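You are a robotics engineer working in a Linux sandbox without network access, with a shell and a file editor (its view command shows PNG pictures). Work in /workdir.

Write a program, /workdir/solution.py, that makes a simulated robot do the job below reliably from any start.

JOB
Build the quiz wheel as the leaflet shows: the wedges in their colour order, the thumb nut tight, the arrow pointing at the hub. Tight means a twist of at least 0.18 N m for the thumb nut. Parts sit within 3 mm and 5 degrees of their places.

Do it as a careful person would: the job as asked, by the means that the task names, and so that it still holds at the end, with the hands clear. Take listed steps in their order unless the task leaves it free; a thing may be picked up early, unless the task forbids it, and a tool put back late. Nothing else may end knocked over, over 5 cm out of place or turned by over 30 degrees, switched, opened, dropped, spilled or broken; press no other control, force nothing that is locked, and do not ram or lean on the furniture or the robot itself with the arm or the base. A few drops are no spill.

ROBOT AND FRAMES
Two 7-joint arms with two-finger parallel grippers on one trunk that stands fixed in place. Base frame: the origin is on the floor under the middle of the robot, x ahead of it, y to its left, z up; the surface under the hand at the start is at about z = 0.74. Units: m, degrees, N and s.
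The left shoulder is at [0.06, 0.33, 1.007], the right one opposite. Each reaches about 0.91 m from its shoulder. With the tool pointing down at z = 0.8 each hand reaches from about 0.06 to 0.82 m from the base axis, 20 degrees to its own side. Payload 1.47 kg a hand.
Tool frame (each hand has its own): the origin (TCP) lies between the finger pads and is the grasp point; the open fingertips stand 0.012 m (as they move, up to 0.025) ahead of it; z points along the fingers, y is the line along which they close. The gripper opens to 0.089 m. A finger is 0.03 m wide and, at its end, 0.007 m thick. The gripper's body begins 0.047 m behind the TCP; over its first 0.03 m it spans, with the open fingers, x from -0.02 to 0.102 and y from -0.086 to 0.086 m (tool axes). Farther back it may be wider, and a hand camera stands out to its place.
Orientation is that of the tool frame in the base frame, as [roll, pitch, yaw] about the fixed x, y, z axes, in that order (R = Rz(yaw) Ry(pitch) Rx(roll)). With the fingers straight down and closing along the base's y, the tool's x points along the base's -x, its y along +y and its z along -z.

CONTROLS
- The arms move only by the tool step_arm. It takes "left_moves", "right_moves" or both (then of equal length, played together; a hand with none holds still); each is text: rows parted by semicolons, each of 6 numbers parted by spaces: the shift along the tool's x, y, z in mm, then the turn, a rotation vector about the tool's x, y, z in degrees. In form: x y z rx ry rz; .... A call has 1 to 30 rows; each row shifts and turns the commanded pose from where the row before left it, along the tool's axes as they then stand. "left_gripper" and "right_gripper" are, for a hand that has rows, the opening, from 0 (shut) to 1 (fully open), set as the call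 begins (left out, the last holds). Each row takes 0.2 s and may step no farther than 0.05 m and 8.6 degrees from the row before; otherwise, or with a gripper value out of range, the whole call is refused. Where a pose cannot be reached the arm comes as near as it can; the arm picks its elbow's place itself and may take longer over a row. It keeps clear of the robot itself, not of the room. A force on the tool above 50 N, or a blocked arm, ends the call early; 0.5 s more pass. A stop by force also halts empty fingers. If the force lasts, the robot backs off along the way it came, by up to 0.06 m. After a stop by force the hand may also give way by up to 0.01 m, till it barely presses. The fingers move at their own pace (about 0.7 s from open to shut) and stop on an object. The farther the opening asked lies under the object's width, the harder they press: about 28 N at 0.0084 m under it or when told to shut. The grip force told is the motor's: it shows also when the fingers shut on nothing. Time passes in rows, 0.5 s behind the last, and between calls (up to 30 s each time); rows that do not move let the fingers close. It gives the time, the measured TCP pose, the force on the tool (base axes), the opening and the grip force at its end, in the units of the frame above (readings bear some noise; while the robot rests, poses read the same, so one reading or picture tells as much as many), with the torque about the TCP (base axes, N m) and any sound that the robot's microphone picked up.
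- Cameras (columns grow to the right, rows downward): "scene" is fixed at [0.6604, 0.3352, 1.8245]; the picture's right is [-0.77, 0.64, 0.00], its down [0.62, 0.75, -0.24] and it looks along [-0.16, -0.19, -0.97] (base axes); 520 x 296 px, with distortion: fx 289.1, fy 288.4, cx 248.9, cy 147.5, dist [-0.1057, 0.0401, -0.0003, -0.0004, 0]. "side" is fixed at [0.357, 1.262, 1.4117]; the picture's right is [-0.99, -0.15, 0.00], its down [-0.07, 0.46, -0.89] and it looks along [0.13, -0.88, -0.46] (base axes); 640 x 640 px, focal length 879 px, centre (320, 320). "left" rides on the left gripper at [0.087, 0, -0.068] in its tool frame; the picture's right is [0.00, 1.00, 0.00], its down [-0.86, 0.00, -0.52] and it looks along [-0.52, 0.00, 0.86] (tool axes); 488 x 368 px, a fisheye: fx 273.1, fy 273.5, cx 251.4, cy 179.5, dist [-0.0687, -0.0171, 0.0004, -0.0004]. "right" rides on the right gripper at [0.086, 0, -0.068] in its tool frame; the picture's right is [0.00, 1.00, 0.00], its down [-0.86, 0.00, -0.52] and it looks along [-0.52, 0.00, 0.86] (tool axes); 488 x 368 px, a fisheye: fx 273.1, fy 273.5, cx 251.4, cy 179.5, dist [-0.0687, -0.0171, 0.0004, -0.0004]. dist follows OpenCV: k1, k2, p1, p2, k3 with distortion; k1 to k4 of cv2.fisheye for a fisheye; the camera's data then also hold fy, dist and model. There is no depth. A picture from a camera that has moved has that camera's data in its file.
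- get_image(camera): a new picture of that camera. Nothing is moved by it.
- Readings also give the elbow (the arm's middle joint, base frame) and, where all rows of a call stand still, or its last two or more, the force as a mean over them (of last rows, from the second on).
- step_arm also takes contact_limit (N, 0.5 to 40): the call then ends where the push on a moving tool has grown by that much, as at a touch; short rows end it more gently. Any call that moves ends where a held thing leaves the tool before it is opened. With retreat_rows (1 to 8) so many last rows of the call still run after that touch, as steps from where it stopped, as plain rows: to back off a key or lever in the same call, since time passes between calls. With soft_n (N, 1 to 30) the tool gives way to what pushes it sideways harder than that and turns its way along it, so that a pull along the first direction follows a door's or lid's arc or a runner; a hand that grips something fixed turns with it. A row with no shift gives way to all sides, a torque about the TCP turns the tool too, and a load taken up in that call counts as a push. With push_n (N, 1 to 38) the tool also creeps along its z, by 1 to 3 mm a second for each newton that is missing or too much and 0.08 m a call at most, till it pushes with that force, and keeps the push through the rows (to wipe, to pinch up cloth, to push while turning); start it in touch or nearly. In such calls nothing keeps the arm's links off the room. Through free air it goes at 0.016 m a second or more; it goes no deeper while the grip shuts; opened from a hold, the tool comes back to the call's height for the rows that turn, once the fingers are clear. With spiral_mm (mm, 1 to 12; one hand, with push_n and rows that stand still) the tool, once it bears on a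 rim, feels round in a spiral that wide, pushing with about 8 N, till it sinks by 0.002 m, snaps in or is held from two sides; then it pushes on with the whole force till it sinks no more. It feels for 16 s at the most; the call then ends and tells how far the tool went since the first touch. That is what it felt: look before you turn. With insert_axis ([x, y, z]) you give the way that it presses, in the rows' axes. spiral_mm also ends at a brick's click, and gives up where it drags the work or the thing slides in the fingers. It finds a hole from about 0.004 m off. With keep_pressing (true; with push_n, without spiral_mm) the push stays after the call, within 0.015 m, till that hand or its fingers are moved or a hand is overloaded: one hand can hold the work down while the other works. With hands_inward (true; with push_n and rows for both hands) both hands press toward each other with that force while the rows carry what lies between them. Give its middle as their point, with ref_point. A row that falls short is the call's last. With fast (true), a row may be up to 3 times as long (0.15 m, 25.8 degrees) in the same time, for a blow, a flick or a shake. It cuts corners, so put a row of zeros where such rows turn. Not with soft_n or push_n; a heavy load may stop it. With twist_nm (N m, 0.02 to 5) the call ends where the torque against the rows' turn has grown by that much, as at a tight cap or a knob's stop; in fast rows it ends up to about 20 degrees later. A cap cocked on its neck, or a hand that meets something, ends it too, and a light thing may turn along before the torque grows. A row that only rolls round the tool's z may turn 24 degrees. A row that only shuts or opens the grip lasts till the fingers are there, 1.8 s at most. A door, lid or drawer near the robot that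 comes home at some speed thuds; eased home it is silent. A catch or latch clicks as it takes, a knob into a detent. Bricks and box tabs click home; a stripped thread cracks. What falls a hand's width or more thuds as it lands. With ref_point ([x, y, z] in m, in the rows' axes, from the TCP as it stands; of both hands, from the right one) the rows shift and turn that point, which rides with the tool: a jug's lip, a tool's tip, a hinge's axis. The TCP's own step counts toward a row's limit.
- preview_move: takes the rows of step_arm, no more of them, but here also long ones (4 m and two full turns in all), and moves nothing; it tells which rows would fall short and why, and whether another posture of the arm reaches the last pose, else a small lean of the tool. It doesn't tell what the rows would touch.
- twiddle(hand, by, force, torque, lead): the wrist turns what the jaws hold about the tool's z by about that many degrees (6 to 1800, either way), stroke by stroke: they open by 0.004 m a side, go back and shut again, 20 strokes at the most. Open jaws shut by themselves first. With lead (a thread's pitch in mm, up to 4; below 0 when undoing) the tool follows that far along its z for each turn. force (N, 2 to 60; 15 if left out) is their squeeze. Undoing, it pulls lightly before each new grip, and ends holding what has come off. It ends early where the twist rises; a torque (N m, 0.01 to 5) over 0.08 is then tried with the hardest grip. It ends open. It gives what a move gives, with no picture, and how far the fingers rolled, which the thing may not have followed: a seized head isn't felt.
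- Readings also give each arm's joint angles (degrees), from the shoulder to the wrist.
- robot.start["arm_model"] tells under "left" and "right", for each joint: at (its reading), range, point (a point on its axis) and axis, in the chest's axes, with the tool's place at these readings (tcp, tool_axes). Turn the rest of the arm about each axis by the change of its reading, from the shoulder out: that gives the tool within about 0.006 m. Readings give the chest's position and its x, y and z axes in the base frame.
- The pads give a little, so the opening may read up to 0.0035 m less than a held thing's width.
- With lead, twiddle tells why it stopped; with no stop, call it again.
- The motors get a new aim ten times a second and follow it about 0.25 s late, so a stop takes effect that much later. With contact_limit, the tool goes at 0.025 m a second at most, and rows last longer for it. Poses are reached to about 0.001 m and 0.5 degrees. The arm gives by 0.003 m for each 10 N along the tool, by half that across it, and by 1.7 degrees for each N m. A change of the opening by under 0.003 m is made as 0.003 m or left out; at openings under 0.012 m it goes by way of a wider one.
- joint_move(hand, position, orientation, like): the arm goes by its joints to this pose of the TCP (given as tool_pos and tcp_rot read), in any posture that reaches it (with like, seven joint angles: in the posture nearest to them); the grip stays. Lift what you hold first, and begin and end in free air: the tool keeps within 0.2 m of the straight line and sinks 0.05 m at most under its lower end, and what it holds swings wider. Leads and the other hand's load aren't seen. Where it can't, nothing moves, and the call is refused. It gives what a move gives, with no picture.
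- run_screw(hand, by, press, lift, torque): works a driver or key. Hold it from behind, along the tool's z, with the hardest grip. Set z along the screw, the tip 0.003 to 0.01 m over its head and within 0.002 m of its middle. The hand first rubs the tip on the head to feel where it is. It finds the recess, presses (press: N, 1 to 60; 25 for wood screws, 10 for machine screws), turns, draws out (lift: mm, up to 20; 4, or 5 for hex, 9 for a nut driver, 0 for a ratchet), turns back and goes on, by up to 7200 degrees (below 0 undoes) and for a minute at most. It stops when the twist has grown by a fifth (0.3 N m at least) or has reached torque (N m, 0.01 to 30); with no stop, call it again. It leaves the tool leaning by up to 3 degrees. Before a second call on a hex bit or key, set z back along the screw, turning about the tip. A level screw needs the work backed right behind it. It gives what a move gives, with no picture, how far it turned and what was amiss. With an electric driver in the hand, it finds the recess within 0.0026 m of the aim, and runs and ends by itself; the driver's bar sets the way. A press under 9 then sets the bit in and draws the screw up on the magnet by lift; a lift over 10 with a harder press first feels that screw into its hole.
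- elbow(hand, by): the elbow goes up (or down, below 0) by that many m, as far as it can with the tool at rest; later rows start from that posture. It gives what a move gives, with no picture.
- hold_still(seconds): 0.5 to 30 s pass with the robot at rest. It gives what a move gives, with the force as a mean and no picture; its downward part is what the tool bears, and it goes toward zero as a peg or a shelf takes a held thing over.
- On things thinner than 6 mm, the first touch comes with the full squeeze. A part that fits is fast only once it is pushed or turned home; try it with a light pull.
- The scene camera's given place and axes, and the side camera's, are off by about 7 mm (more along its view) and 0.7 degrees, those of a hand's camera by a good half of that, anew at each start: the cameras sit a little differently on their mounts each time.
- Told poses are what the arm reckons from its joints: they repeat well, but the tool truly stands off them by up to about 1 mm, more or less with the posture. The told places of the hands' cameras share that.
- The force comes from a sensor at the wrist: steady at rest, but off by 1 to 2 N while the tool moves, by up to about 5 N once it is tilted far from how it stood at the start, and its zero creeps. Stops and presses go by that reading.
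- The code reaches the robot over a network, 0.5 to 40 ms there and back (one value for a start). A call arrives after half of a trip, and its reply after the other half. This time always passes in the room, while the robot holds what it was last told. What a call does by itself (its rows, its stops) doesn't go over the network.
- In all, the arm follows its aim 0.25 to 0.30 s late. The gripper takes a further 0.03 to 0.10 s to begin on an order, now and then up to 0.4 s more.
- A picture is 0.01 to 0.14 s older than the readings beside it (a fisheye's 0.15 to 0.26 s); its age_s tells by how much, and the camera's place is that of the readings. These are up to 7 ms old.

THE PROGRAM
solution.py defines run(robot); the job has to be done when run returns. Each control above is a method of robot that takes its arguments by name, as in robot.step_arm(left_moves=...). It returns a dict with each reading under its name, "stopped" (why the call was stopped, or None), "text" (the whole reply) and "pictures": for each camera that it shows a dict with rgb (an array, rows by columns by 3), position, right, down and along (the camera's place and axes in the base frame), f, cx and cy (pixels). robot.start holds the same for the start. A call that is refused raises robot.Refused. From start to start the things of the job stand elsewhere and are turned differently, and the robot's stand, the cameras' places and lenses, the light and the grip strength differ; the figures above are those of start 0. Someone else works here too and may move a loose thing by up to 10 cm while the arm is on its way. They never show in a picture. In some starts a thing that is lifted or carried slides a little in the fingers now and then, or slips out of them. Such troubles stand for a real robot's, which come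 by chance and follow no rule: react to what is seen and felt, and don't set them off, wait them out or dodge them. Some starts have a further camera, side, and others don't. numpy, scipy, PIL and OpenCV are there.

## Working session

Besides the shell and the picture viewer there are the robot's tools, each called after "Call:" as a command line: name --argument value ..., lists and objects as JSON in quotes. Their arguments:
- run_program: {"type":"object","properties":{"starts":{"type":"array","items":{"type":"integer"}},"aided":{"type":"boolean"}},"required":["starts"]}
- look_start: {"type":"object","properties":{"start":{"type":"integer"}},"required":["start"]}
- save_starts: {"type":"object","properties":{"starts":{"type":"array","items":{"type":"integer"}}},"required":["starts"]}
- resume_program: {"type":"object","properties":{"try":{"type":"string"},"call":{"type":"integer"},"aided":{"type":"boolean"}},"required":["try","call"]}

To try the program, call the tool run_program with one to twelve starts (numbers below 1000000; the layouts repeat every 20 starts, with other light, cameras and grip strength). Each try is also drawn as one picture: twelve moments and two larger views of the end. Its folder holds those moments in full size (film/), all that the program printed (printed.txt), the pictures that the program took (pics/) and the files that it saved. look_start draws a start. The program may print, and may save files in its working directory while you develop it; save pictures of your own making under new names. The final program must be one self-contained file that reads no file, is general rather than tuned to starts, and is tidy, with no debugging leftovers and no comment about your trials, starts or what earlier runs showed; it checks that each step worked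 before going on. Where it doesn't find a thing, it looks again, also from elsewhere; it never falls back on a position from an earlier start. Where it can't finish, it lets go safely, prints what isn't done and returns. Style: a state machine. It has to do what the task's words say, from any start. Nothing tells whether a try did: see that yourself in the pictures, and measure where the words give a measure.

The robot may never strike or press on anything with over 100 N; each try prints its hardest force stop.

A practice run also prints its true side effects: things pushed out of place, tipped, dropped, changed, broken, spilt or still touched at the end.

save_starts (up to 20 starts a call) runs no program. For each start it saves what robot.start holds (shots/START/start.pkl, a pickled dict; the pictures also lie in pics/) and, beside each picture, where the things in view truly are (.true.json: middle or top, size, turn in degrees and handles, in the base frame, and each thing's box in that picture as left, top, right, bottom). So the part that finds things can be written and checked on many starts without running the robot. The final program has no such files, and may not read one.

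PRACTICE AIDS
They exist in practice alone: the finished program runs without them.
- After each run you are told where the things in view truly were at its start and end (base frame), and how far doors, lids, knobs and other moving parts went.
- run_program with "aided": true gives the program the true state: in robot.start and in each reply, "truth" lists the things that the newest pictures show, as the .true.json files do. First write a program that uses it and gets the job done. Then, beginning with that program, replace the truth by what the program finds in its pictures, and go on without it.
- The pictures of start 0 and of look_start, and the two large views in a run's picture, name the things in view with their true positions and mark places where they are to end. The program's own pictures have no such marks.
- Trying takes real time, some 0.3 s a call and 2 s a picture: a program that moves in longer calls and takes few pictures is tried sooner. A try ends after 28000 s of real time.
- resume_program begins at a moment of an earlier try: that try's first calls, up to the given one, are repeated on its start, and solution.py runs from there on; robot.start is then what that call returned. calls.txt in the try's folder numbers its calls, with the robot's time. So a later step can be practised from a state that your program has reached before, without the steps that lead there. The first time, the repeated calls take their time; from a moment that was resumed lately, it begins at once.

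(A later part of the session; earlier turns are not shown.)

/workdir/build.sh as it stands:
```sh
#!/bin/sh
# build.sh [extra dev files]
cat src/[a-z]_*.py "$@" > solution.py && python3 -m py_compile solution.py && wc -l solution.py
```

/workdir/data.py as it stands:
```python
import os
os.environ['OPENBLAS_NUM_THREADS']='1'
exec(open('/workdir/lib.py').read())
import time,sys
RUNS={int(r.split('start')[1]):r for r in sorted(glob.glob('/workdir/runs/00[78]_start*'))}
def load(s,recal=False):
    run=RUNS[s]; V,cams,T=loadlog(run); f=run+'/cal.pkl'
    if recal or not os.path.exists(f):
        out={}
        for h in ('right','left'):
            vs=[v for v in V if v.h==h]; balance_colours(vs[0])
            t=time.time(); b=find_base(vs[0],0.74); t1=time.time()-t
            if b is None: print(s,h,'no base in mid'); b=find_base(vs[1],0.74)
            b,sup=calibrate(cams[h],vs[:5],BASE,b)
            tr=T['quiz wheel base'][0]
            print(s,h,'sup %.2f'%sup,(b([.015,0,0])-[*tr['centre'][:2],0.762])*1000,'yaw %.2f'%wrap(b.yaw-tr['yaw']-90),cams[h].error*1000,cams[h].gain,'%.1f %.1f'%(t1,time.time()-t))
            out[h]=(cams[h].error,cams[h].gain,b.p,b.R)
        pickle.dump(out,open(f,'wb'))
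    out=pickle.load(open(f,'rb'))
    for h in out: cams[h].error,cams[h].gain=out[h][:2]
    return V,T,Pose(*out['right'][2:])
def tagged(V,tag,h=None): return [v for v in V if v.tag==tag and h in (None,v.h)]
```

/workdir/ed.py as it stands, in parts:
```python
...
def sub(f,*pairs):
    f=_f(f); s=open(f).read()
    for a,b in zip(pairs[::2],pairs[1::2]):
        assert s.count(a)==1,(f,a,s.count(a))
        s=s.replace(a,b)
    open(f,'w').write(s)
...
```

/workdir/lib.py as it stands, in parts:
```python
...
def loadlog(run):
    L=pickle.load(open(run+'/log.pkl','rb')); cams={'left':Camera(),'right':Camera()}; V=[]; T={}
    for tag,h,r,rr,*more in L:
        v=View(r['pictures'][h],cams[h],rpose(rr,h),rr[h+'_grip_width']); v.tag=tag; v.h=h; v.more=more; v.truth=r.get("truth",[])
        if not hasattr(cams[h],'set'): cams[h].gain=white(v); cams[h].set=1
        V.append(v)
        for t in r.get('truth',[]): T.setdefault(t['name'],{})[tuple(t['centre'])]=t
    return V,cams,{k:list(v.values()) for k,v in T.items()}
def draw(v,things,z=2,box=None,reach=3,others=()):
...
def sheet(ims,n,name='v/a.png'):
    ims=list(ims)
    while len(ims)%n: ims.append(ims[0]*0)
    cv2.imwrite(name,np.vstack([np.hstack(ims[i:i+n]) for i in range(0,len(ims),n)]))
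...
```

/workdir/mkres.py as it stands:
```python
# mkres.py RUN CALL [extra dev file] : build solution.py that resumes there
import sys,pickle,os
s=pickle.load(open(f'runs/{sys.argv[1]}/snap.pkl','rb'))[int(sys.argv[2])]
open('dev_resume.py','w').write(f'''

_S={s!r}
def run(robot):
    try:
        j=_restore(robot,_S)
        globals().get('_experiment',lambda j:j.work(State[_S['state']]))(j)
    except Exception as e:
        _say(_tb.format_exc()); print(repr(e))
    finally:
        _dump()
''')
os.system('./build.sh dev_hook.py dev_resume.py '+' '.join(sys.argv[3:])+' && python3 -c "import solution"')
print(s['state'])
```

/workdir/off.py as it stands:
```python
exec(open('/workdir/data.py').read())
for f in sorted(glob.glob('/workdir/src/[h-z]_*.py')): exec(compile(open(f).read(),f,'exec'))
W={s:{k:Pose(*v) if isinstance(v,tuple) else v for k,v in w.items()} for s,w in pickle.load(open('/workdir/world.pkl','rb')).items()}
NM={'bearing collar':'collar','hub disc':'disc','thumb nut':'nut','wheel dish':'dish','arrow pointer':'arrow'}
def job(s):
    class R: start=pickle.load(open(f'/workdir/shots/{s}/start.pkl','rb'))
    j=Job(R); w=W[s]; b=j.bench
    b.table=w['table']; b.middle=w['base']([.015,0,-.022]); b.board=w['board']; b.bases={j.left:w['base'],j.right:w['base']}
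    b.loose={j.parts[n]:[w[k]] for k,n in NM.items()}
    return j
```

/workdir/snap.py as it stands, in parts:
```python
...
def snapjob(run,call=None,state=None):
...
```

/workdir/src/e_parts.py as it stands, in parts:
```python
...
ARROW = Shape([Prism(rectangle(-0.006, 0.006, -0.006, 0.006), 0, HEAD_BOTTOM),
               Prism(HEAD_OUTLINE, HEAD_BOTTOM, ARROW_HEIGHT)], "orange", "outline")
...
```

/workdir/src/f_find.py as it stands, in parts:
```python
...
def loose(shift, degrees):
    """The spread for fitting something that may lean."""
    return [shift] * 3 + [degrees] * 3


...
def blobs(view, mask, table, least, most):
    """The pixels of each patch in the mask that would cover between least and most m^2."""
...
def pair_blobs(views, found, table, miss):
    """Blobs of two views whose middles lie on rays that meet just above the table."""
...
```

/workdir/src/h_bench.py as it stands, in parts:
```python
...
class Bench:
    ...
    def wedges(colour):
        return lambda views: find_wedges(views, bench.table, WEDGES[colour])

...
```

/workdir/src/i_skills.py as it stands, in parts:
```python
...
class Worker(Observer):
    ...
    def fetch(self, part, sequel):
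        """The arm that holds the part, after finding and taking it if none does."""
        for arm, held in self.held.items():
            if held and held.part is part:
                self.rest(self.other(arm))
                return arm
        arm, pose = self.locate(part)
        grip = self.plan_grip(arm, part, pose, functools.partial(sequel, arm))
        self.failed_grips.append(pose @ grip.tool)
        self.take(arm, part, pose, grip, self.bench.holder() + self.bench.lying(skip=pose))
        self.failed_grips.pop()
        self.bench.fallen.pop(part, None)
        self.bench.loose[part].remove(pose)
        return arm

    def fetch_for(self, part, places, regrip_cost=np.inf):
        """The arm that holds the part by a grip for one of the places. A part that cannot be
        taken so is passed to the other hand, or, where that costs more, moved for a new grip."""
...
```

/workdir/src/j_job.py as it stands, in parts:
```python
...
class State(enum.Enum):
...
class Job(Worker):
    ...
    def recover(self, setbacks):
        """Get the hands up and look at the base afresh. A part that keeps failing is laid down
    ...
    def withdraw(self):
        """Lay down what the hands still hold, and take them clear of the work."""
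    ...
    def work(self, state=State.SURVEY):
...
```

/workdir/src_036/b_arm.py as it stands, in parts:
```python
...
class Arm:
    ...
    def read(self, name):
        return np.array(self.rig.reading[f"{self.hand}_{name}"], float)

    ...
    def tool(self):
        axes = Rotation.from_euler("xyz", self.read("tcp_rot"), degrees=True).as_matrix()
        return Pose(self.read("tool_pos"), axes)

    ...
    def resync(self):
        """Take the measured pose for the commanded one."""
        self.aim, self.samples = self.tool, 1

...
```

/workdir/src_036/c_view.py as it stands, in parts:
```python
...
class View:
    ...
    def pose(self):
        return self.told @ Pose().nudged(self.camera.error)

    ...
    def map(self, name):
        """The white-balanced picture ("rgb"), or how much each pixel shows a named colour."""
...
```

View /workdir/runs/038_start206/film.png

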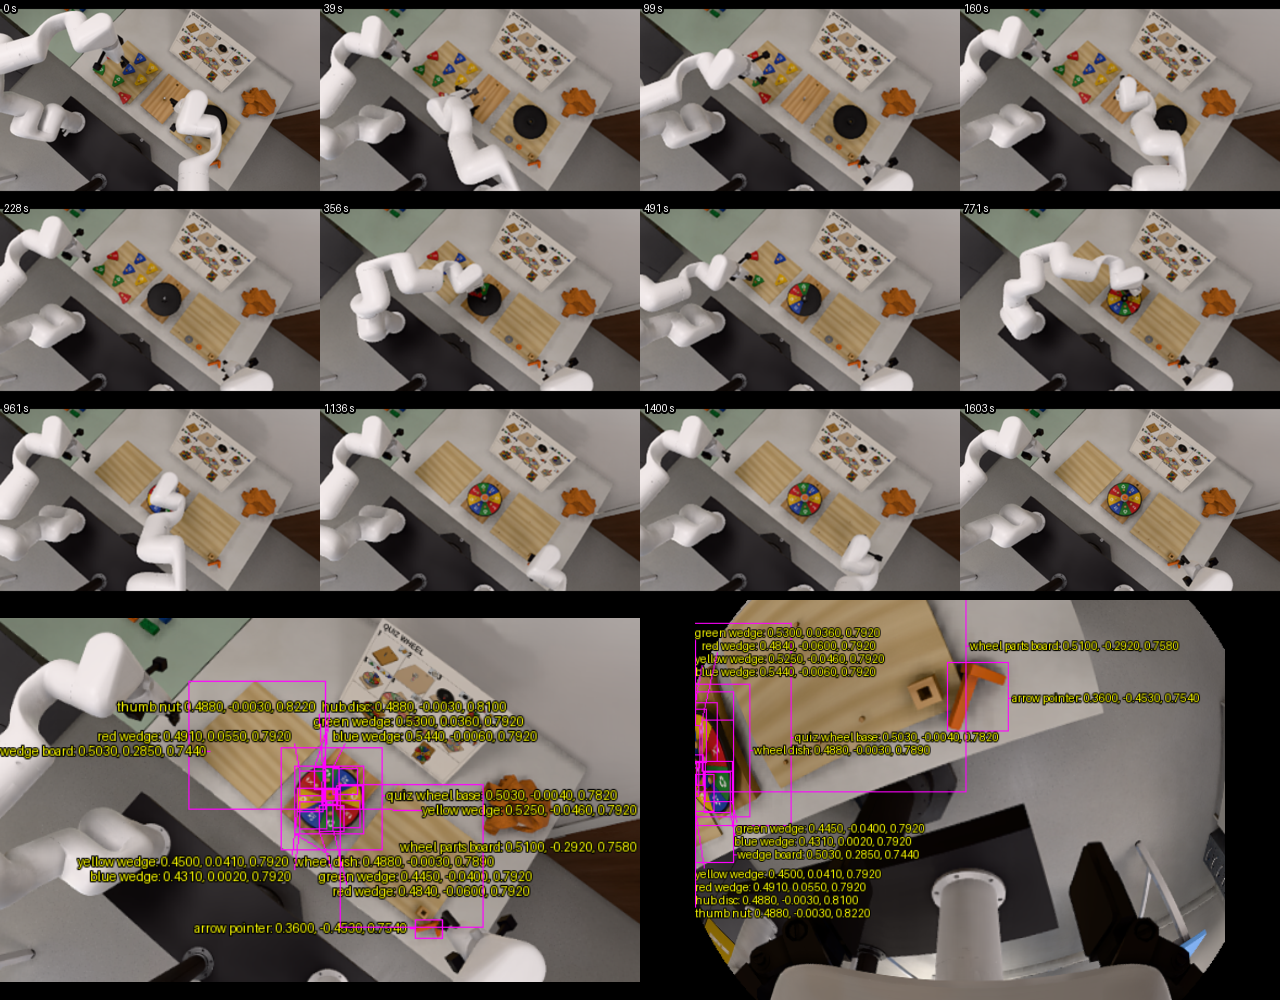

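```bash
cd /workdir && cat t62.py lib.py snap.py vf.py | head -150; python3 t62.py 038_start206 27 28 29 30 31 32 33 34
```

```text
import pickle,sys,cv2,numpy as np
L=pickle.load(open(f'runs/{sys.argv[1]}/log.pkl','rb'))
ims=[]
for i in map(int,sys.argv[2:]):
    tag,h,r=L[i][:3]; im=np.ascontiguousarray(r['pictures'][h]['rgb'][:,40:448,::-1]); im=cv2.resize(im,None,fx=.8,fy=.8); cv2.putText(im,str(i%len(L)),(5,15),0,.5,(0,255,255),1); ims.append(im)
n=min(4,len(ims))
while len(ims)%n: ims.append(ims[0]*0)
cv2.imwrite('v/a.png',np.vstack([np.hstack(ims[i:i+n]) for i in range(0,len(ims),n)]))
print([x for x in r.get('truth') or [] if 'wedge' in x['name'] and x.get('tilt',0)>15])
import pickle, json, glob, os
for f in sorted(glob.glob('/workdir/src/[a-h]_*.py')): exec(compile(open(f).read(),f,'exec'))
np.set_printoptions(precision=2,suppress=True,linewidth=170)
def rpose(r,h): return Pose(r[h+'_tool_pos'],Rotation.from_euler('xyz',r[h+'_tcp_rot'],degrees=True).as_matrix())
def white(v):
    im=v.raw; mx=im.max(2); mn=im.min(2); m=(mx>90)&(mx<250)&(mn>0.75*mx)
    return 1/np.median(im[m]/im[m].mean(1,keepdims=True),0)
def loadlog(run):
    L=pickle.load(open(run+'/log.pkl','rb')); cams={'left':Camera(),'right':Camera()}; V=[]; T={}
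    for tag,h,r,rr,*more in L:
        v=View(r['pictures'][h],cams[h],rpose(rr,h),rr[h+'_grip_width']); v.tag=tag; v.h=h; v.more=more; v.truth=r.get("truth",[])
        if not hasattr(cams[h],'set'): cams[h].gain=white(v); cams[h].set=1
        V.append(v)
        for t in r.get('truth',[]): T.setdefault(t['name'],{})[tuple(t['centre'])]=t
    return V,cams,{k:list(v.values()) for k,v in T.items()}
def draw(v,things,z=2,box=None,reach=3,others=()):
    im=cv2.resize(v.raw[:,:,::-1].astype(np.uint8),None,fx=z,fy=z,interpolation=cv2.INTER_CUBIC); P=[]
    for shape,pose in things:
        pts,px,n=shape.contour(pose,v,list(others)+[t for t in things if t[1] is not pose and t[0].prisms is not shape.prisms])
        if not len(pts): continue
        o,w=find_edges(v,shape,px,n,reach); P.append(px)
        for a,b,c in zip(px,px+o[:,None]*n,w):
            f=lambda q:tuple(int(round(x)) for x in ((q+0.5)*z-0.5)*8)
            cv2.circle(im,f(a),6,(0,255,0) if c>0.5 else (0,0,255),-1,cv2.LINE_AA,3)
            if c>0.5: cv2.line(im,f(a),f(b),(255,0,255),1,cv2.LINE_AA,3)
    if box:
        c=(np.vstack(P).min(0)+np.vstack(P).max(0))/2 if P else v.centre
        im=cv2.getRectSubPix(im,(box*z,box*z),tuple(float(round(x)) for x in c*z))
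    return im
def sheet(ims,n,name='v/a.png'):
    ims=list(ims)
    while len(ims)%n: ims.append(ims[0]*0)
    cv2.imwrite(name,np.vstack([np.hstack(ims[i:i+n]) for i in range(0,len(ims),n)]))
def fitdims(make,d0,poses,views,spread,dsp,reaches=(8,5,3,3,2,2,2),bias=0.05):
    "joint fit of dims (mm) and poses; make(d,i)"
    from scipy.spatial import cKDTree
    nd=len(d0); n=len(poses); x=np.r_[np.zeros(6*n),np.array(d0)/1000,0]; prior=x.copy()
    sp=np.r_[list(np.r_[spread[:3],np.radians(spread[3:])])*n,np.ones(nd)*dsp/1000,bias]
    for reach in reaches:
        M=[];D=[]
        for i,g in enumerate(poses):
            sh=make(x[6*n:-1],i); ms=match_edges(sh,g.nudged(x[6*i:6*i+6]),views[i] if isinstance(views[0],list) else views,reach,())
            allp=lambda s:np.vstack([np.c_[p.points,p.faces+100*k] for k,p in enumerate(s.prisms)])
            A=allp(sh); tg=np.vstack([p.tangents for p in sh.prisms]); J=[]
            for e in np.eye(nd):
                B=allp(make(x[6*n:-1]+e*1e-5,i)); dd=B[cKDTree(B).query(A)[1],:3]-A[:,:3]; J.append((dd-tg*(dd*tg).sum(1)[:,None])/1e-5)
            J=np.stack(J,2); tr=cKDTree(A[:,:3])
            M+=[(i,m,J[tr.query(m[1])[1]]) for m in ms]
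        dc=x[6*n:-1].copy()
        res=lambda v:np.concatenate([((m[0].project(poses[i].nudged(v[6*i:6*i+6])(m[1]+J@(v[6*n:-1]-dc)))-m[2])*m[3]).sum(1)+v[-1] for i,m,J in M])
        w=np.concatenate([m[4] for i,m,J in M]); x=solve(res,w,x,prior,sp,reach/2)
    r=res(x); print('dims',x[6*n:-1]*1000,'bias',round(x[-1],2),'sup',(w*(abs(r)<1)).mean().round(2),'mad',np.median(abs(r)).round(2))
    return x[6*n:-1],[g.nudged(x[6*i:6*i+6]) for i,g in enumerate(poses)]
exec(open('/workdir/off.py').read())
def snapjob(run,call=None,state=None):
    S=pickle.load(open(f'/workdir/runs/{run}/snap.pkl','rb'))
    if call is None: call=max(k for k in S if state in (None,S[k]['state']))
    s=S[call]; n=int(run.split('start')[1].split('_')[0])
    class R: start=pickle.load(open(f'/workdir/shots/{n%20}/start.pkl','rb'))
    for k,v in s['start'].items(): R.start[k]=v
    j=Job(R); b=j.bench; P=lambda q:q and Pose(*q)
    b.table=s['table']; b.middle=np.array(s['middle']); b.board=P(s['board']); b.bases={getattr(j,h):P(p) for h,p in s['bases'].items()}
    b.loose={j.parts[k]:[P(p) for p in v] for k,v in s['loose'].items()}; b.built={j.parts[k]:P(p) for k,p in s['built'] if k in('collar','dish','disc','nut','arrow')}; b.wheel={(k if isinstance(k,int) else i-2):P(p) for i,(k,p) in enumerate(s['built']) if k not in('collar','dish','disc','nut','arrow')}
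    for h,(e,g,aim,held) in s['arms'].items():
        a=getattr(j,h); a.camera.error=np.array(e); a.camera.gain=np.array(g); a.aim=P(aim)
        if held:
            p=j.parts[held[0]]; j.held[a]=Held(p,p.grips[held[1]],P(held[3])); j.held[a].pose=P(held[2])
    return j
# vf.py run idx... : draw the fits made on these views
exec(open('data.py').read())
run='runs/'+sys.argv[1]; V,cams,T=loadlog(run); F=pickle.load(open(run+'/fits.pkl','rb'))
SH={'base':BASE,'collar':COLLAR,'disc':DISC,'nut':NUT,'dish':DISH,'arrow':ARROW,**WEDGES}
ims=[]
z=int(os.environ.get('Z',3)); box=int(os.environ.get('B',220))
for i in map(int,sys.argv[2:]):
    v=V[i]; v.camera.error,v.camera.gain=v.more
    th=[(SH[f[1]].using(f[7]),Pose(f[5],f[6])) for f in F if i in f[2] and f[1] in SH and f[0] not in('measure_held','follow_wheel') and (f[0]!='follow_base' or box>300)]
    if os.environ.get('RAW'):
        im=draw(v,[],z=z)
    else: im=draw(v,th,z=z)
    c=v.project(v.tool([0,0,0.02])) if not os.environ.get('C') else v.centre
    ims.append(cv2.getRectSubPix(im,(min(box,488)*z,min(box,368)*z),(float(round(c[0]*z)),float(round(min(c[1],368-min(box,368)/2)*z)))))
sheet(ims,min(len(ims),int(os.environ.get('N',3))))
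[]
```

View /workdir/v/a.png

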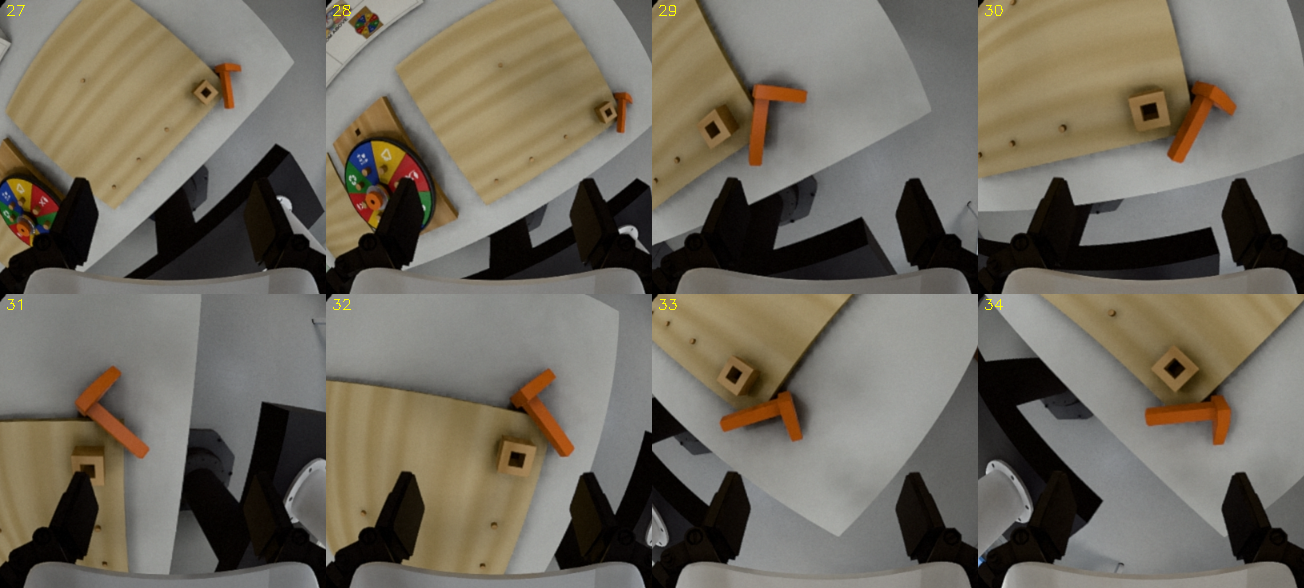

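```bash
cd /workdir && cat off.py; cat > t65.py <<'E'
exec(open('snap.py').read())
run='038_start206'
j=snapjob(run,554); V,cams,T=loadlog('runs/'+run)
print(T['arrow pointer'])
ims=[]
for a in (27,29,31,33):
    vs=V[a:a+2]
    for v in vs: v.camera.error,v.camera.gain=v.more
    fits=j.parts['arrow'].find(vs)
    print(a,[(f.support.round(2),f.count,f.pose.p*1000,round(f.pose.tilt),round(f.pose.yaw)) for f in fits])
    for v in vs: ims.append(draw(v,[(ARROW,f.pose) for f in fits[:1]],z=3,box=120))
sheet(ims,4)
print(j.bench.loose)
E
python3 t65.py
```

```text
exec(open('/workdir/data.py').read())
for f in sorted(glob.glob('/workdir/src/[h-z]_*.py')): exec(compile(open(f).read(),f,'exec'))
W={s:{k:Pose(*v) if isinstance(v,tuple) else v for k,v in w.items()} for s,w in pickle.load(open('/workdir/world.pkl','rb')).items()}
NM={'bearing collar':'collar','hub disc':'disc','thumb nut':'nut','wheel dish':'dish','arrow pointer':'arrow'}
def job(s):
    class R: start=pickle.load(open(f'/workdir/shots/{s}/start.pkl','rb'))
    j=Job(R); w=W[s]; b=j.bench
    b.table=w['table']; b.middle=w['base']([.015,0,-.022]); b.board=w['board']; b.bases={j.left:w['base'],j.right:w['base']}
    b.loose={j.parts[n]:[w[k]] for k,n in NM.items()}
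    return j
[{'name': 'arrow pointer', 'centre': [0.36, -0.453, 0.754], 'size': [0.028, 0.05, 0.074], 'yaw': 69.0, 'tilt': 97, 'foot_top_z': [0.727, 0.78]}]
27 [(np.float64(0.59), 138, array([ 350.17, -417.99,  774.69]), 130, 172)]
29 []
31 [(np.float64(0.63), 237, array([ 342.2 , -418.42,  760.29]), 90, -129)]
33 []
{<__main__.Part object at 0x7f3604bc9010>: [], <__main__.Part object at 0x7f3604d04e10>: [], <__main__.Part object at 0x7f3604d04f50>: [<__main__.Pose object at 0x7f3604329550>], <__main__.Part object at 0x7f36051deea0>: [<__main__.Pose object at 0x7f3604329670>], <__main__.Part object at 0x7f36051defd0>: [], <__main__.Part object at 0x7f3605176690>: [], <__main__.Part object at 0x7f36051ae580>: [], <__main__.Part object at 0x7f36051ae690>: [], <__main__.Part object at 0x7f36051bfb50>: []}
```

View /workdir/v/a.png

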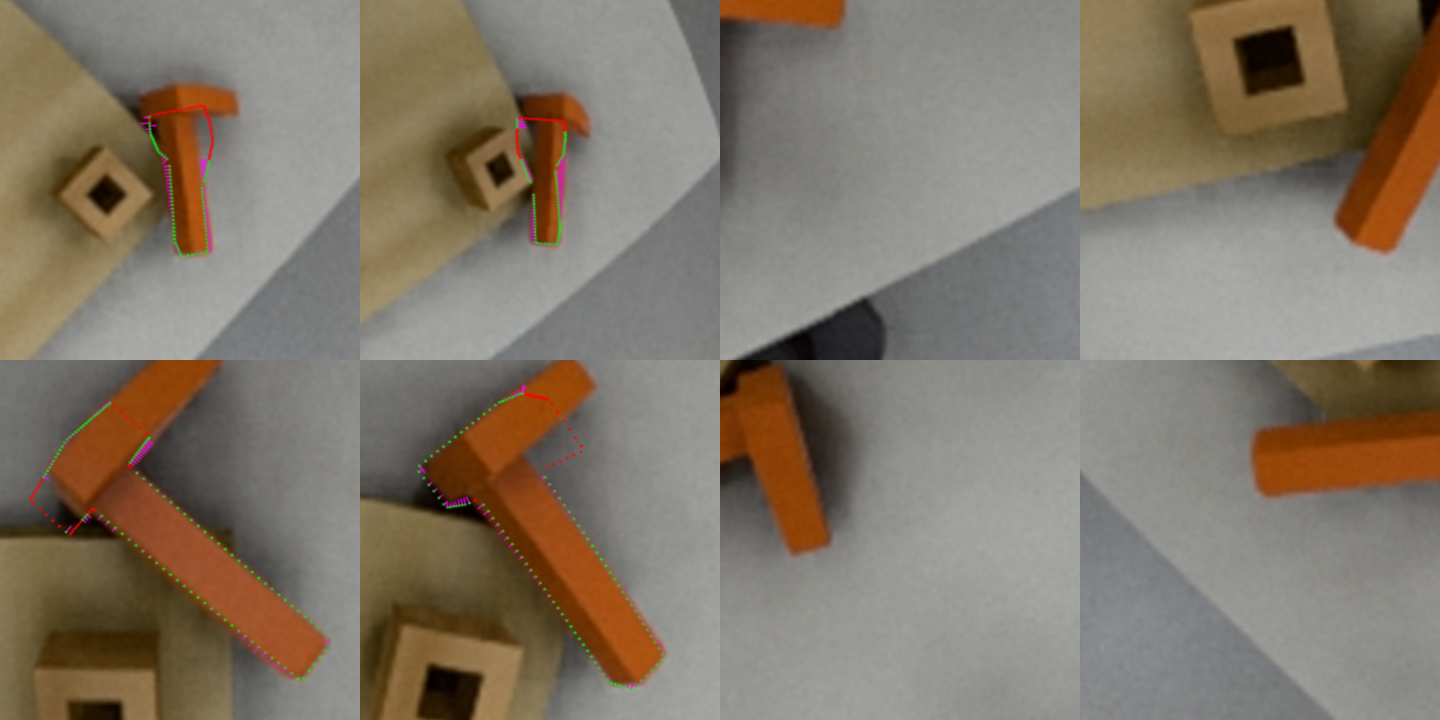

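```bash
cd /workdir && cat > t66.py <<'E'
exec(open('snap.py').read())
run='038_start206'
j=snapjob(run,554); V,cams,T=loadlog('runs/'+run)
ims=[]
print({p.name:[x.p for x in v] for p,v in j.bench.loose.items() if v})
for a in (27,29,31,33):
    vs=V[a:a+2]
    for v in vs: v.camera.error,v.camera.gain=v.more
    found=[blobs(v,v.map('orange')>.5,j.bench.table,0.0005,0.004) for v in vs]
    print(a,v.camera.gain,[[len(b) for b in f] for f in found],[c for c,_ in pair_blobs(vs,found,j.bench.table,0.015)])
    for v in vs: ims.append(cv2.resize((v.map('orange')*255).astype(np.uint8),None,fx=.6,fy=.6))
sheet(ims,4)
E
python3 t66.py
```

```text
{'disc': [array([0.48, 0.  , 0.79])], 'nut': [array([ 0.39, -0.46,  0.75])]}
27 [1.   0.99 1.02] [[855, 165, 341], [597, 495]] [array([ 0.37, -0.45,  0.76]), array([0.49, 0.01, 0.82])]
29 [1.   0.99 1.02] [[2758], [3067]] [array([ 0.37, -0.45,  0.75])]
31 [1.   0.99 1.02] [[3094], [2876]] [array([ 0.37, -0.45,  0.75])]
33 [1.   0.99 1.02] [[2605, 2692], [3086]] [array([ 0.37, -0.45,  0.75])]
```

View /workdir/v/a.png

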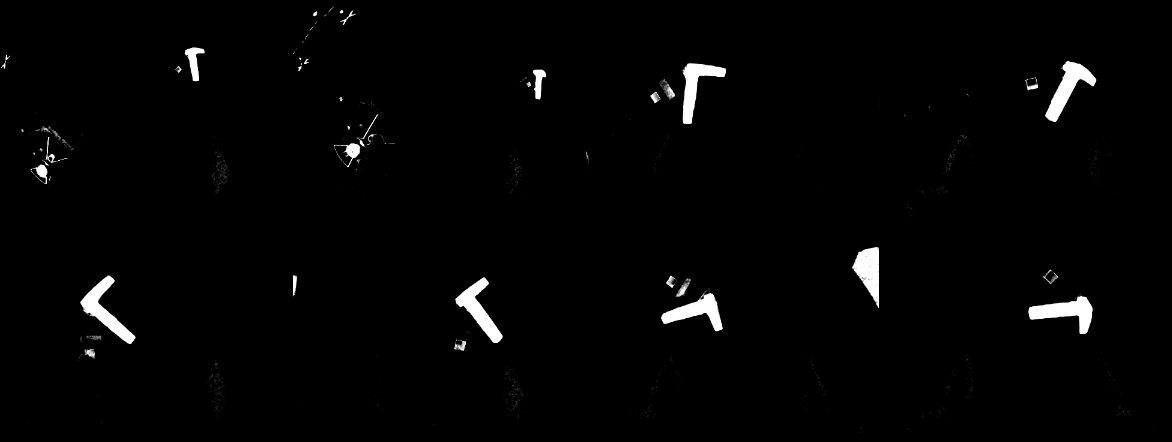

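```bash
cd /workdir && cat ed.py && python3 - <<'E'
exec(open('ed.py').read())
sub('src/i_skills.py','''        self.bench.fallen.pop(part, None)
        self.bench.loose[part].remove(pose)
        return arm
''','''        self.bench.fallen.pop(part, None)
        self.bench.loose[part].remove(pose)
        if not part.is_wedge:       # there is only one, so other sightings of it were false
            self.bench.loose[part].clear()
        return arm
''')
E
sed -n 335,365p runs/036_start206/calls.txt | cut -c1-100; cat runs/036_start206/printed.txt; ls runs/036_start206 runs/036_start206/pics | head -30; python3 - <<'E'
import pickle
s=pickle.load(open('runs/037_start206/snap.pkl','rb'))[314]
for k,v in s.items():
    if k!='start': print(k,str(v)[:900])
E
```

```text
import os
def _f(f): return '/workdir/'+(f if '.' in f else 'src/%s.py'%f)
def sub(f,*pairs):
    f=_f(f); s=open(f).read()
    for a,b in zip(pairs[::2],pairs[1::2]):
        assert s.count(a)==1,(f,a,s.count(a))
        s=s.replace(a,b)
    open(f,'w').write(s)
def between(f,a,b,new):
    f=_f(f); s=open(f).read(); i=s.index(a); j=s.index(b,i) if b else len(s)
    open(f,'w').write(s[:i]+new+s[j:])
335 549.4 s step_arm
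336 550.6 s step_arm
337 551.6 s hold_still
338 551.6 s get_image
339 552.5 s step_arm
340 553.9 s step_arm
341 555.0 s step_arm
342 556.0 s hold_still
343 556.0 s get_image
344 558.5 s step_arm
345 560.6 s step_arm
346 563.1 s step_arm
347 564.2 s hold_still
348 564.2 s get_image
349 567.7 s step_arm
350 569.0 s step_arm
351 570.4 s step_arm
352 573.9 s step_arm
353 574.8 s step_arm
354 575.8 s step_arm
355 578.3 s step_arm
356 579.3 s hold_still
357 579.3 s get_image
358 583.1 s step_arm
359 586.7 s step_arm
360 587.7 s hold_still
361 587.7 s get_image
362 589.2 s step_arm
363 590.2 s hold_still
364 590.2 s get_image
365 597.6 s step_arm
Setback while trying to find the base and the parts: the views of the base do not agree.
Setback while trying to lay the wedges in their colour order: the red wedge slipped out of the fingers.
Setback while trying to lay the wedges in their colour order: the red wedge is nowhere in view.
Setback while trying to lay the wedges in their colour order: the red wedge is nowhere in view.
Setback while trying to lay the wedges in their colour order: the fingers missed the red wedge.
Setback while trying to lay the wedges in their colour order: the fingers missed the red wedge.
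Setback while trying to lay the wedges in their colour order: the fingers missed the red wedge.
Setback while trying to lay the wedges in their colour order: the fingers missed the red wedge.
Setback while trying to lay the wedges in their colour order: the fingers missed the red wedge.
Setback while trying to lay the wedges in their colour order: the red wedge is nowhere in view.
Not done: lay the wedges in their colour order; put the hub disc on; start the thumb nut on its thread; tighten the thumb nut; stand the arrow in its socket; check the finished wheel
runs/036_start206:
calls.txt
film
film.png
pics
printed.txt
solution.py

runs/036_start206/pics:
000_left.json
000_left.png
000_right.json
000_right.png
000_scene.json
000_scene.png
000_side.json
000_side.png
007_right.json
007_right.png
017_right.json
017_right.png
021_right.json
021_right.png
025_right.json
025_right.png
028_right.json
028_right.png
037_right.json
037_right.png
047_right.json
state WEDGES
table 0.7395411048223643
middle [0.5032776023703618, -0.003239133248418423, 0.7401409317851761]
board ([0.5099918135130558, -0.2921887386372091, 0.751926350474155], [[0.9999956446132079, -0.0029513973876357583, 2.8416435605530906e-06], [0.002951397347079385, 0.9999956445169403, 1.4172105593397596e-05], [-2.8834586992486264e-06, -1.4163657049130061e-05, 0.9999999998955382]])
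bases {'right': ([0.4883161158586921, -0.0026182132475590612, 0.7621408632490776], [[0.9987006169951258, 0.05096153072225192, 0.0], [-0.05096153072225192, 0.9987006169951258, 0.0], [0.0, 0.0, 1.0]]), 'left': ([0.48821910963157006, -0.0026825832413011814, 0.7615411048223644], [[0.9986654960537025, 0.051645202989362135, 0.0], [-0.051645202989362135, 0.9986654960537025, 0.0], [0.0, 0.0, 1.0]])}
loose {'collar': [], 'dish': [], 'disc': [([0.3925206296584809, -0.25226724169617043, 0.752299790167237], [[0.9999152891176682, -0.002697706720671239, 0.012733301503507025], [0.00257649274171918, 0.9999513047451882, 0.009526270180279626], [-0.01275838053523398, -0.009492655942625425, 0.9998735486096595]]), ([0.4800628185327046, 0.001601711636657865, 0.7858999812036035], [[0.3211531782206409, 0.1545484568805742, 0.9343315314140984], [0.19000132858033816, 0.9560189685259727, -0.22344401302393743], [-0.9277715943358513, 0.2492839872401925, 0.2776641180439847]])], 'nut': [([0.39256043906721655, -0.32216960840071973, 0.7527430940898678], [[0.99967635396038, -0.02378879016377485, -0.009015586227476688], [0.023786281237633506, 0.9997169920889011, -0.0003854265226568094], [0.009022203575922151, 0.0001708545113603208, 0.9999592844968092]]), ([0.38705677926501963, -0.45991074485008254, 0.749174435478968
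built [('collar', ([0.0, 0.0, 0.0], [[1.0, 0.0, 0.0], [0.0, 1.0, 0.0], [0.0, 0.0, 1.0]])), ('dish', ([0.0, 0.0, 0.012], [[1.0, 0.0, 0.0], [0.0, 1.0, 0.0], [0.0, 0.0, 1.0]])), (0, ([0.03572915438325802, 0.03338013800785813, 0.0169978876171043], [[0.7205090739969741, -0.693445509242091, 0.0], [0.693445509242091, 0.7205090739969741, 0.0], [0.0, 0.0, 1.0]])), (1, ([0.0010301768228381247, 0.05124498320739294, 0.017005010633194373], [[0.02433718033632076, -0.9997038069614806, 0.0], [0.9997038069614806, 0.02433718033632076, 0.0], [0.0, 0.0, 1.0]])), (2, ([-0.032461571487852225, 0.03653107333619015, 0.01699359120836219], [[-0.6838101817213204, -0.7296599450252528, 0.0], [0.7296599450252528, -0.6838101817213204, 0.0], [0.0, 0.0, 1.0]])), (3, ([-0.048118167580078586, 0.0028087277480324316, 0.017003103712464274], [[-0.9994271853327646, -0.033842299239675626, 0.0], [0.033842299239675626, -0.99942718533276
arms {'left': ([-0.004251153535000446, 0.002463477276287109, -0.00381256111663206, -0.005712417848282224, 0.008585512405994125, 0.0014346972328861069], [0.9701753854751587, 1.0058479309082031, 1.0263158082962036], ([0.4550781294366722, 0.023721379871492383, 0.9073813009615578], [[0.7426743439933686, -0.6124119315242987, 0.2708993261355546], [-0.575332874901125, -0.7905388201256649, -0.2098581829053335], [0.3426760887952739, -9.997934872389138e-07, -0.9394536168257451]]), None), 'right': ([-0.0013728260900094282, 0.0016457127067849241, -0.0032343233870009967, -0.006879891525339348, -0.0012025650264722708, -0.0063705225734552225], [0.9952380657196045, 0.990138053894043, 1.0153508186340332], ([0.3495, -0.44, 1.0019], [[0.9335804264972017, -0.3583674037198383, -0.0006254697477702239], [-0.3583679495453003, -0.9335790045732593, -0.001629404400213023], [-7.997261571501477e-18, 0.0017453283658983227
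n 314
```

```bash
cd /workdir && cat > dev_y.py <<'E'
TRIES=4
def _experiment(j):
    for a in j.held: a.resync()
    j.bench.fallen[j.parts['red wedge']]=np.r_[j.left.tool.p[:2],j.bench.table]
    j.bench.loose[j.parts['red wedge']]=[]
    j.recover(1)
    st=State.WEDGES
    for k in range(5):
        try:
            if k: j.recover(k)
            j.wedges(); break
        except Setback as e: print(e)
    j.withdraw()
E
python3 mkres.py 037_start206 314 dev_y.py
```

```text
2127 solution.py
WEDGES
```

Call:
resume_program --try "036_start206" --call 356 --aided true

```text
start 206: the program ran to its end; ended at 710 s after 67 calls; force stops 0; side effects: none; picture: runs/039_start206/film.png
truly, at the start (base frame, m): quiz wheel base middle [0.503, -0.003, 0.782], turned -93.0 degrees; bearing collar middle [0.4, -0.132, 0.753], turned 66.0 degrees; wheel dish middle [0.55, -0.292, 0.767], turned 90.0 degrees; blue wedge middle [0.6, 0.278, 0.761], turned -96.0 degrees; yellow wedge middle [0.593, 0.179, 0.761], turned -95.0 degrees; red wedge middle [0.357, 0.2, 0.761], turned 176.0 degrees; green wedge middle [0.405, 0.293, 0.761], turned -89.0 degrees; blue wedge middle [0.502, 0.286, 0.761], turned -104.0 degrees; yellow wedge middle [0.495, 0.186, 0.761], turned -97.0 degrees; red wedge middle [0.516, 0.424, 0.761], turned -133.0 degrees; green wedge middle [0.395, 0.433, 0.761], turned -150.0 degrees; hub disc middle [0.392, -0.252, 0.756], turned 90.0 degrees; arrow pointer middle [0.36, -0.453, 0.754], turned 69.0 degrees; thumb nut middle [0.392, -0.322, 0.76], turned 90.0 degrees; wheel parts board middle [0.51, -0.292, 0.758], turned -90.0 degrees; wedge board middle [0.503, 0.285, 0.744], turned -94.0 degrees
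truly, at the end (base frame, m): quiz wheel base middle [0.563, 0.012, 0.782], turned -94.0 degrees; bearing collar middle [0.548, 0.013, 0.768], turned 11.0 degrees; wheel dish middle [0.548, 0.013, 0.789], turned 126.0 degrees; blue wedge middle [0.49, 0.022, 0.792], turned 81.0 degrees; yellow wedge middle [0.514, 0.059, 0.792], turned 37.0 degrees; red wedge middle [0.556, 0.069, 0.792], turned -8.0 degrees; green wedge middle [0.594, 0.047, 0.792], turned -52.0 degrees; blue wedge middle [0.502, 0.286, 0.761], turned -104.0 degrees; yellow wedge middle [0.495, 0.186, 0.761], turned -97.0 degrees; red wedge middle [0.54, -0.043, 0.792], turned 173.0 degrees; green wedge middle [0.502, -0.021, 0.792], turned 129.0 degrees; hub disc middle [0.392, -0.252, 0.756], turned 90.0 degrees; arrow pointer middle [0.36, -0.453, 0.754], turned 69.0 degrees; thumb nut middle [0.392, -0.322, 0.76], turned 90.0 degrees; wheel parts board middle [0.51, -0.292, 0.758], turned -90.0 degrees; wedge board middle [0.503, 0.286, 0.744], turned -94.0 degrees
```

```bash
cd /workdir && cut -c1-220 runs/039_start206/trace.txt | head -80; python3 t62.py 039_start206 2 3 4 5 6 7 8 9
```

```text
   look #0 left
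   fit follow_base group2 sup 0.08 n266 moved [-1.7 -1.1 -0. ] [-0.  0.  0.]
   look #1 left
   look #2 left
   fit follow_base group2 sup 0.94 n262 moved [0.  0.  0.1] [-0.  0. -0.]
   fit follow_wheel green sup 0.73 n60 moved [ 1.  -1.1 -0. ] [-0.  -0.  -1.3]
  follow_wheel call 325 cpu 0.4 {0: '-4.0/2.1', 1: '-2.9/0.1', 2: '-4.6/1.1', 3: '-4.7/0.6', 4: '-2.0/-3.7'}
STATE WEDGES call 325 t 592.1
   look #3 left
   look #4 left
  overlook call 331 cpu 5.3 (array([513.,  36., 740.]), '[ 510.  -292.2  751.9] yaw 0.2 tilt 0.0', {'red wedge': [array([530.,  -9., 832.]), array([572.,  93., 769.])]})
   look #5 right
   look #6 right
   fit review disc sup 0.33 n134 moved [-0.5 -2.4  0. ] [-5.7  7.5 19.4]
   fit review red sup 0.50 n201 moved [-3.2 -5.5 12.3] [-1.3  5.  -3.9]
  look_closely call 338 cpu 5.7 ('red wedge', '[529.6  -8.6 832.6] yaw 115.6 tilt 140.7')
  plan_grip call 338 cpu 5.1 ('passing', 'cost 3.5 lean 32 roll -10 open 81')
   look #7 right
   fit take red sup 0.95 n100 moved [ 0.1  0.1 -1.1] [0.2 0.  0.3]
   call 343 step_arm right {'contact_limit': 4} -> row 13 (right): touch [533.6   8.1 838.1] F [-0.2, -1.3, 1.8] T [0.27, 0.01, 0.05] w 0.0807 t 631.4
  take call 344 cpu 0.1 ('red wedge', 0.0736, array([-1.1,  0. ,  3. ]))
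   look #8 left
   fit measure_held red sup 0.97 n94 moved [ 0.8 -1.2 -0.3] [-1.6 -0.9 -0.1]
  measure_held call 350 cpu 0.0 (array([-1.8,  0.6,  1.3]), array([-0.2, -1.7, -0.4]), 0.0736)
   look #9 left
   fit take red sup 0.99 n94 moved [ 0.1 -0.3 -0.4] [-0.4  0.2 -1.3]
   call 354 step_arm left {'contact_limit': 4} -> row 15 (left): touch [ 423.4 -103.6  962.3] F [0.9, 0.7, 0.4] T [0.05, 0.02, -0.11] w 0.0269 t 654.5
  take call 355 cpu 0.1 ('red wedge', 0.0129, array([1.3, 0. , 0. ]))
  let_go red wedge [-106.3 -158.6  194. ] yaw -161.6 tilt 79.4 F [ 0.8  0.7 -2.1] call 355
   look #10 left
   fit measure_held red sup 1.00 n79 moved [-0.2  0.5 -1.6] [-0.6 -0.1  0.4]
  measure_held call 364 cpu 0.0 (array([1. , 0.1, 1.6]), array([ 0. ,  0.6, -0.4]), 0.0129)
   fit follow_base group2 sup 0.87 n212 moved [-0.7  0.1  0. ] [ 0. -0. -0.]
   call 368 step_arm left {'contact_limit': 4} ->  [539.3 -60.9 821.1] F [-0.3, 0.2, 3.0] T [0.01, -0.06, 0.02] w 0.0129 t 686.0
   call 369 step_arm left {'contact_limit': 4} ->  [540.3 -38.9 820.4] F [0.1, -0.5, 1.8] T [0.02, -0.03, 0.01] w 0.0129 t 692.4
   call 370 step_arm left {'contact_limit': 4} ->  [540.4 -33.  820.2] F [0.2, -1.3, 0.2] T [0.05, -0.03, 0.0] w 0.0129 t 694.5
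   call 371 step_arm left {'contact_limit': 4} -> row 9 (left): touch [541.1 -33.5 813.9] F [-0.2, -0.7, 1.2] T [0.03, -0.04, 0.01] w 0.0129 t 696.8
  let_go red wedge [ -3.5 -46.7  18.2] yaw -92.7 tilt 0.1 F [-0.7 -2.1  0.3] call 372
   look #11 left
   look #12 left
   fit follow_base group2 sup 0.92 n263 moved [ 0.3 -0.3  0. ] [-0.  0. -0.]
  follow_wheel call 380 cpu 0.3 {0: '-4.6/2.1', 1: '-3.7/0.3', 2: '-5.0/1.3', 3: '-5.2/1.2', 4: '-3.9/2.7', 5: '-3.5/1.5'}
   fit wedges red sup 1.00 n149 moved [-0.2 -0.1 -0.1] [-0.4 -0.4 -0.1]
[{'name': 'red wedge', 'centre': [0.418, -0.125, 0.959], 'size': [0.072, 0.074, 0.026], 'yaw': 105.0, 'tilt': 78, 'foot_top_z': [0.921, 0.997]}]
```

View /workdir/v/a.png

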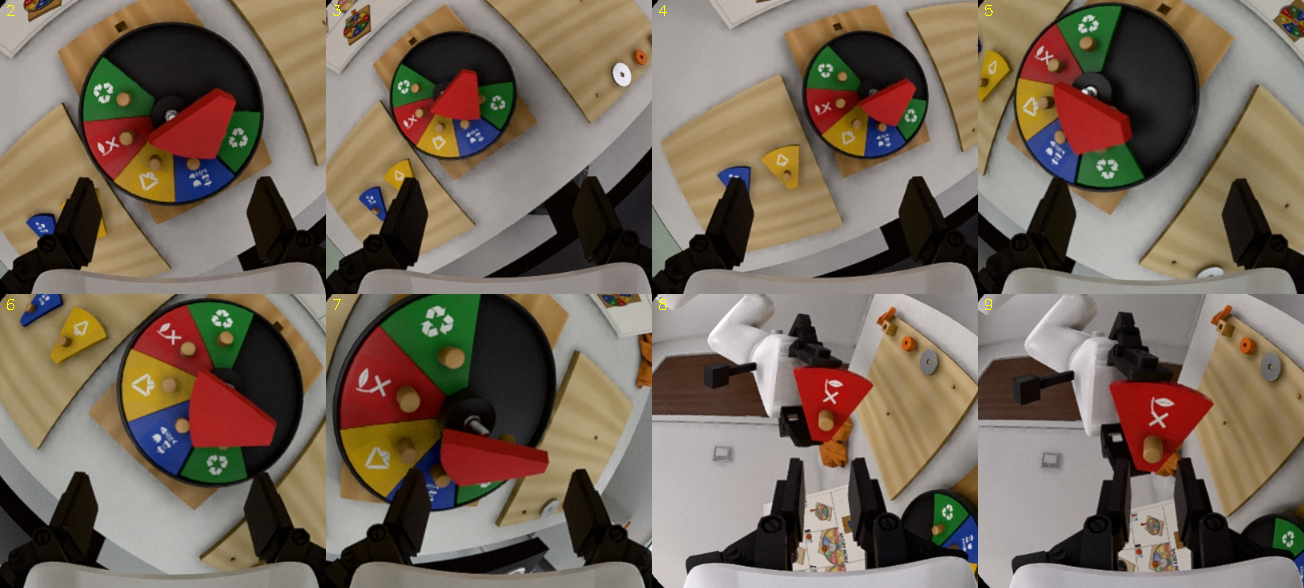

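```bash
cd /workdir; cp -r src src_039; grep -H "STATE ARROW" runs/035_start1*/trace.txt | head -20; sed -n 1,3p runs/038_start206/calls.txt; tail -1 runs/038_start206/calls.txt
```

```text
runs/035_start180/trace.txt:STATE ARROW call 523 t 992.6
runs/035_start182/trace.txt:STATE ARROW call 524 t 986.9
runs/035_start182/trace.txt:STATE ARROW call 550 t 1035.2
runs/035_start183/trace.txt:STATE ARROW call 565 t 1052.3
runs/035_start184/trace.txt:STATE ARROW call 527 t 993.5
runs/035_start185/trace.txt:STATE ARROW call 558 t 1043.8
runs/035_start187/trace.txt:STATE ARROW call 692 t 1215.0
runs/035_start188/trace.txt:STATE ARROW call 595 t 1133.5
runs/035_start190/trace.txt:STATE ARROW call 550 t 1031.0
runs/035_start191/trace.txt:STATE ARROW call 533 t 1009.3
runs/035_start192/trace.txt:STATE ARROW call 561 t 1016.4
runs/035_start192/trace.txt:STATE ARROW call 596 t 1088.5
runs/035_start192/trace.txt:STATE ARROW call 608 t 1120.0
runs/035_start192/trace.txt:STATE ARROW call 625 t 1161.8
runs/035_start193/trace.txt:STATE ARROW call 555 t 1055.9
runs/035_start193/trace.txt:STATE ARROW call 585 t 1127.4
runs/035_start195/trace.txt:STATE ARROW call 585 t 1056.4
runs/035_start195/trace.txt:STATE ARROW call 615 t 1131.5
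runs/035_start195/trace.txt:STATE ARROW call 627 t 1161.9
1 5.7 s joint_move
2 9.3 s joint_move
3 12.6 s step_arm
955 1603.4 s step_arm
```

```bash
cd /workdir && cat > dev_y.py <<'E'
TRIES=5
def _experiment(j):
    for n in ('nut','disc'): j.bench.loose[j.parts[n]]=[]
    j.work(State.ARROW)
E
python3 mkres.py 038_start206 554 dev_y.py
```

```text
2118 solution.py
ARROW
```

Call:
resume_program --try "038_start206" --call 554 --aided true

```text
start 206: the program ran to its end; ended at 1488 s after 401 calls; force stops 0; side effects: wheel pointer on the floor; picture: runs/040_start206/film.png
truly, at the start (base frame, m): quiz wheel base middle [0.503, -0.003, 0.782], turned -93.0 degrees; bearing collar middle [0.4, -0.132, 0.753], turned 66.0 degrees; wheel dish middle [0.55, -0.292, 0.767], turned 90.0 degrees; blue wedge middle [0.6, 0.278, 0.761], turned -96.0 degrees; yellow wedge middle [0.593, 0.179, 0.761], turned -95.0 degrees; red wedge middle [0.357, 0.2, 0.761], turned 176.0 degrees; green wedge middle [0.405, 0.293, 0.761], turned -89.0 degrees; blue wedge middle [0.502, 0.286, 0.761], turned -104.0 degrees; yellow wedge middle [0.495, 0.186, 0.761], turned -97.0 degrees; red wedge middle [0.516, 0.424, 0.761], turned -133.0 degrees; green wedge middle [0.395, 0.433, 0.761], turned -150.0 degrees; hub disc middle [0.392, -0.252, 0.756], turned 90.0 degrees; arrow pointer middle [0.36, -0.453, 0.754], turned 69.0 degrees; thumb nut middle [0.392, -0.322, 0.76], turned 90.0 degrees; wheel parts board middle [0.51, -0.292, 0.758], turned -90.0 degrees; wedge board middle [0.503, 0.285, 0.744], turned -94.0 degrees
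truly, at the end (base frame, m): quiz wheel base middle [0.503, -0.003, 0.782], turned -93.0 degrees; wheel dish middle [0.488, -0.003, 0.789], turned 129.0 degrees; blue wedge middle [0.545, -0.005, 0.792], turned -93.0 degrees; yellow wedge middle [0.451, 0.041, 0.792], turned 42.0 degrees; red wedge middle [0.492, 0.056, 0.792], turned -3.0 degrees; green wedge middle [0.445, -0.04, 0.792], turned 130.0 degrees; blue wedge middle [0.431, 0.002, 0.792], turned 86.0 degrees; yellow wedge middle [0.527, -0.045, 0.792], turned -138.0 degrees; red wedge middle [0.484, -0.059, 0.792], turned 175.0 degrees; green wedge middle [0.531, 0.037, 0.792], turned -47.0 degrees; hub disc middle [0.506, 0.014, 0.807], turned -149.0 degrees; arrow pointer middle [0.281, 0.873, 0.006], turned -29.0 degrees; thumb nut middle [0.392, -0.322, 0.76], turned 90.0 degrees; wheel parts board middle [0.51, -0.292, 0.758], turned -90.0 degrees; wedge board middle [0.503, 0.285, 0.744], turned -94.0 degrees
Setback while trying to stand the arrow in its socket: the arrow slipped out of the fingers.
Setback while trying to stand the arrow in its socket: the arrow is nowhere in view.
Setback while trying to stand the arrow in its socket: the arrow is nowhere in view.
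Setback while trying to stand the arrow in its socket: the arrow is nowhere in view.
Setback while trying to stand the arrow in its socket: the arrow is nowhere in view.
Not done: stand the arrow in its socket; check the finished wheel
```

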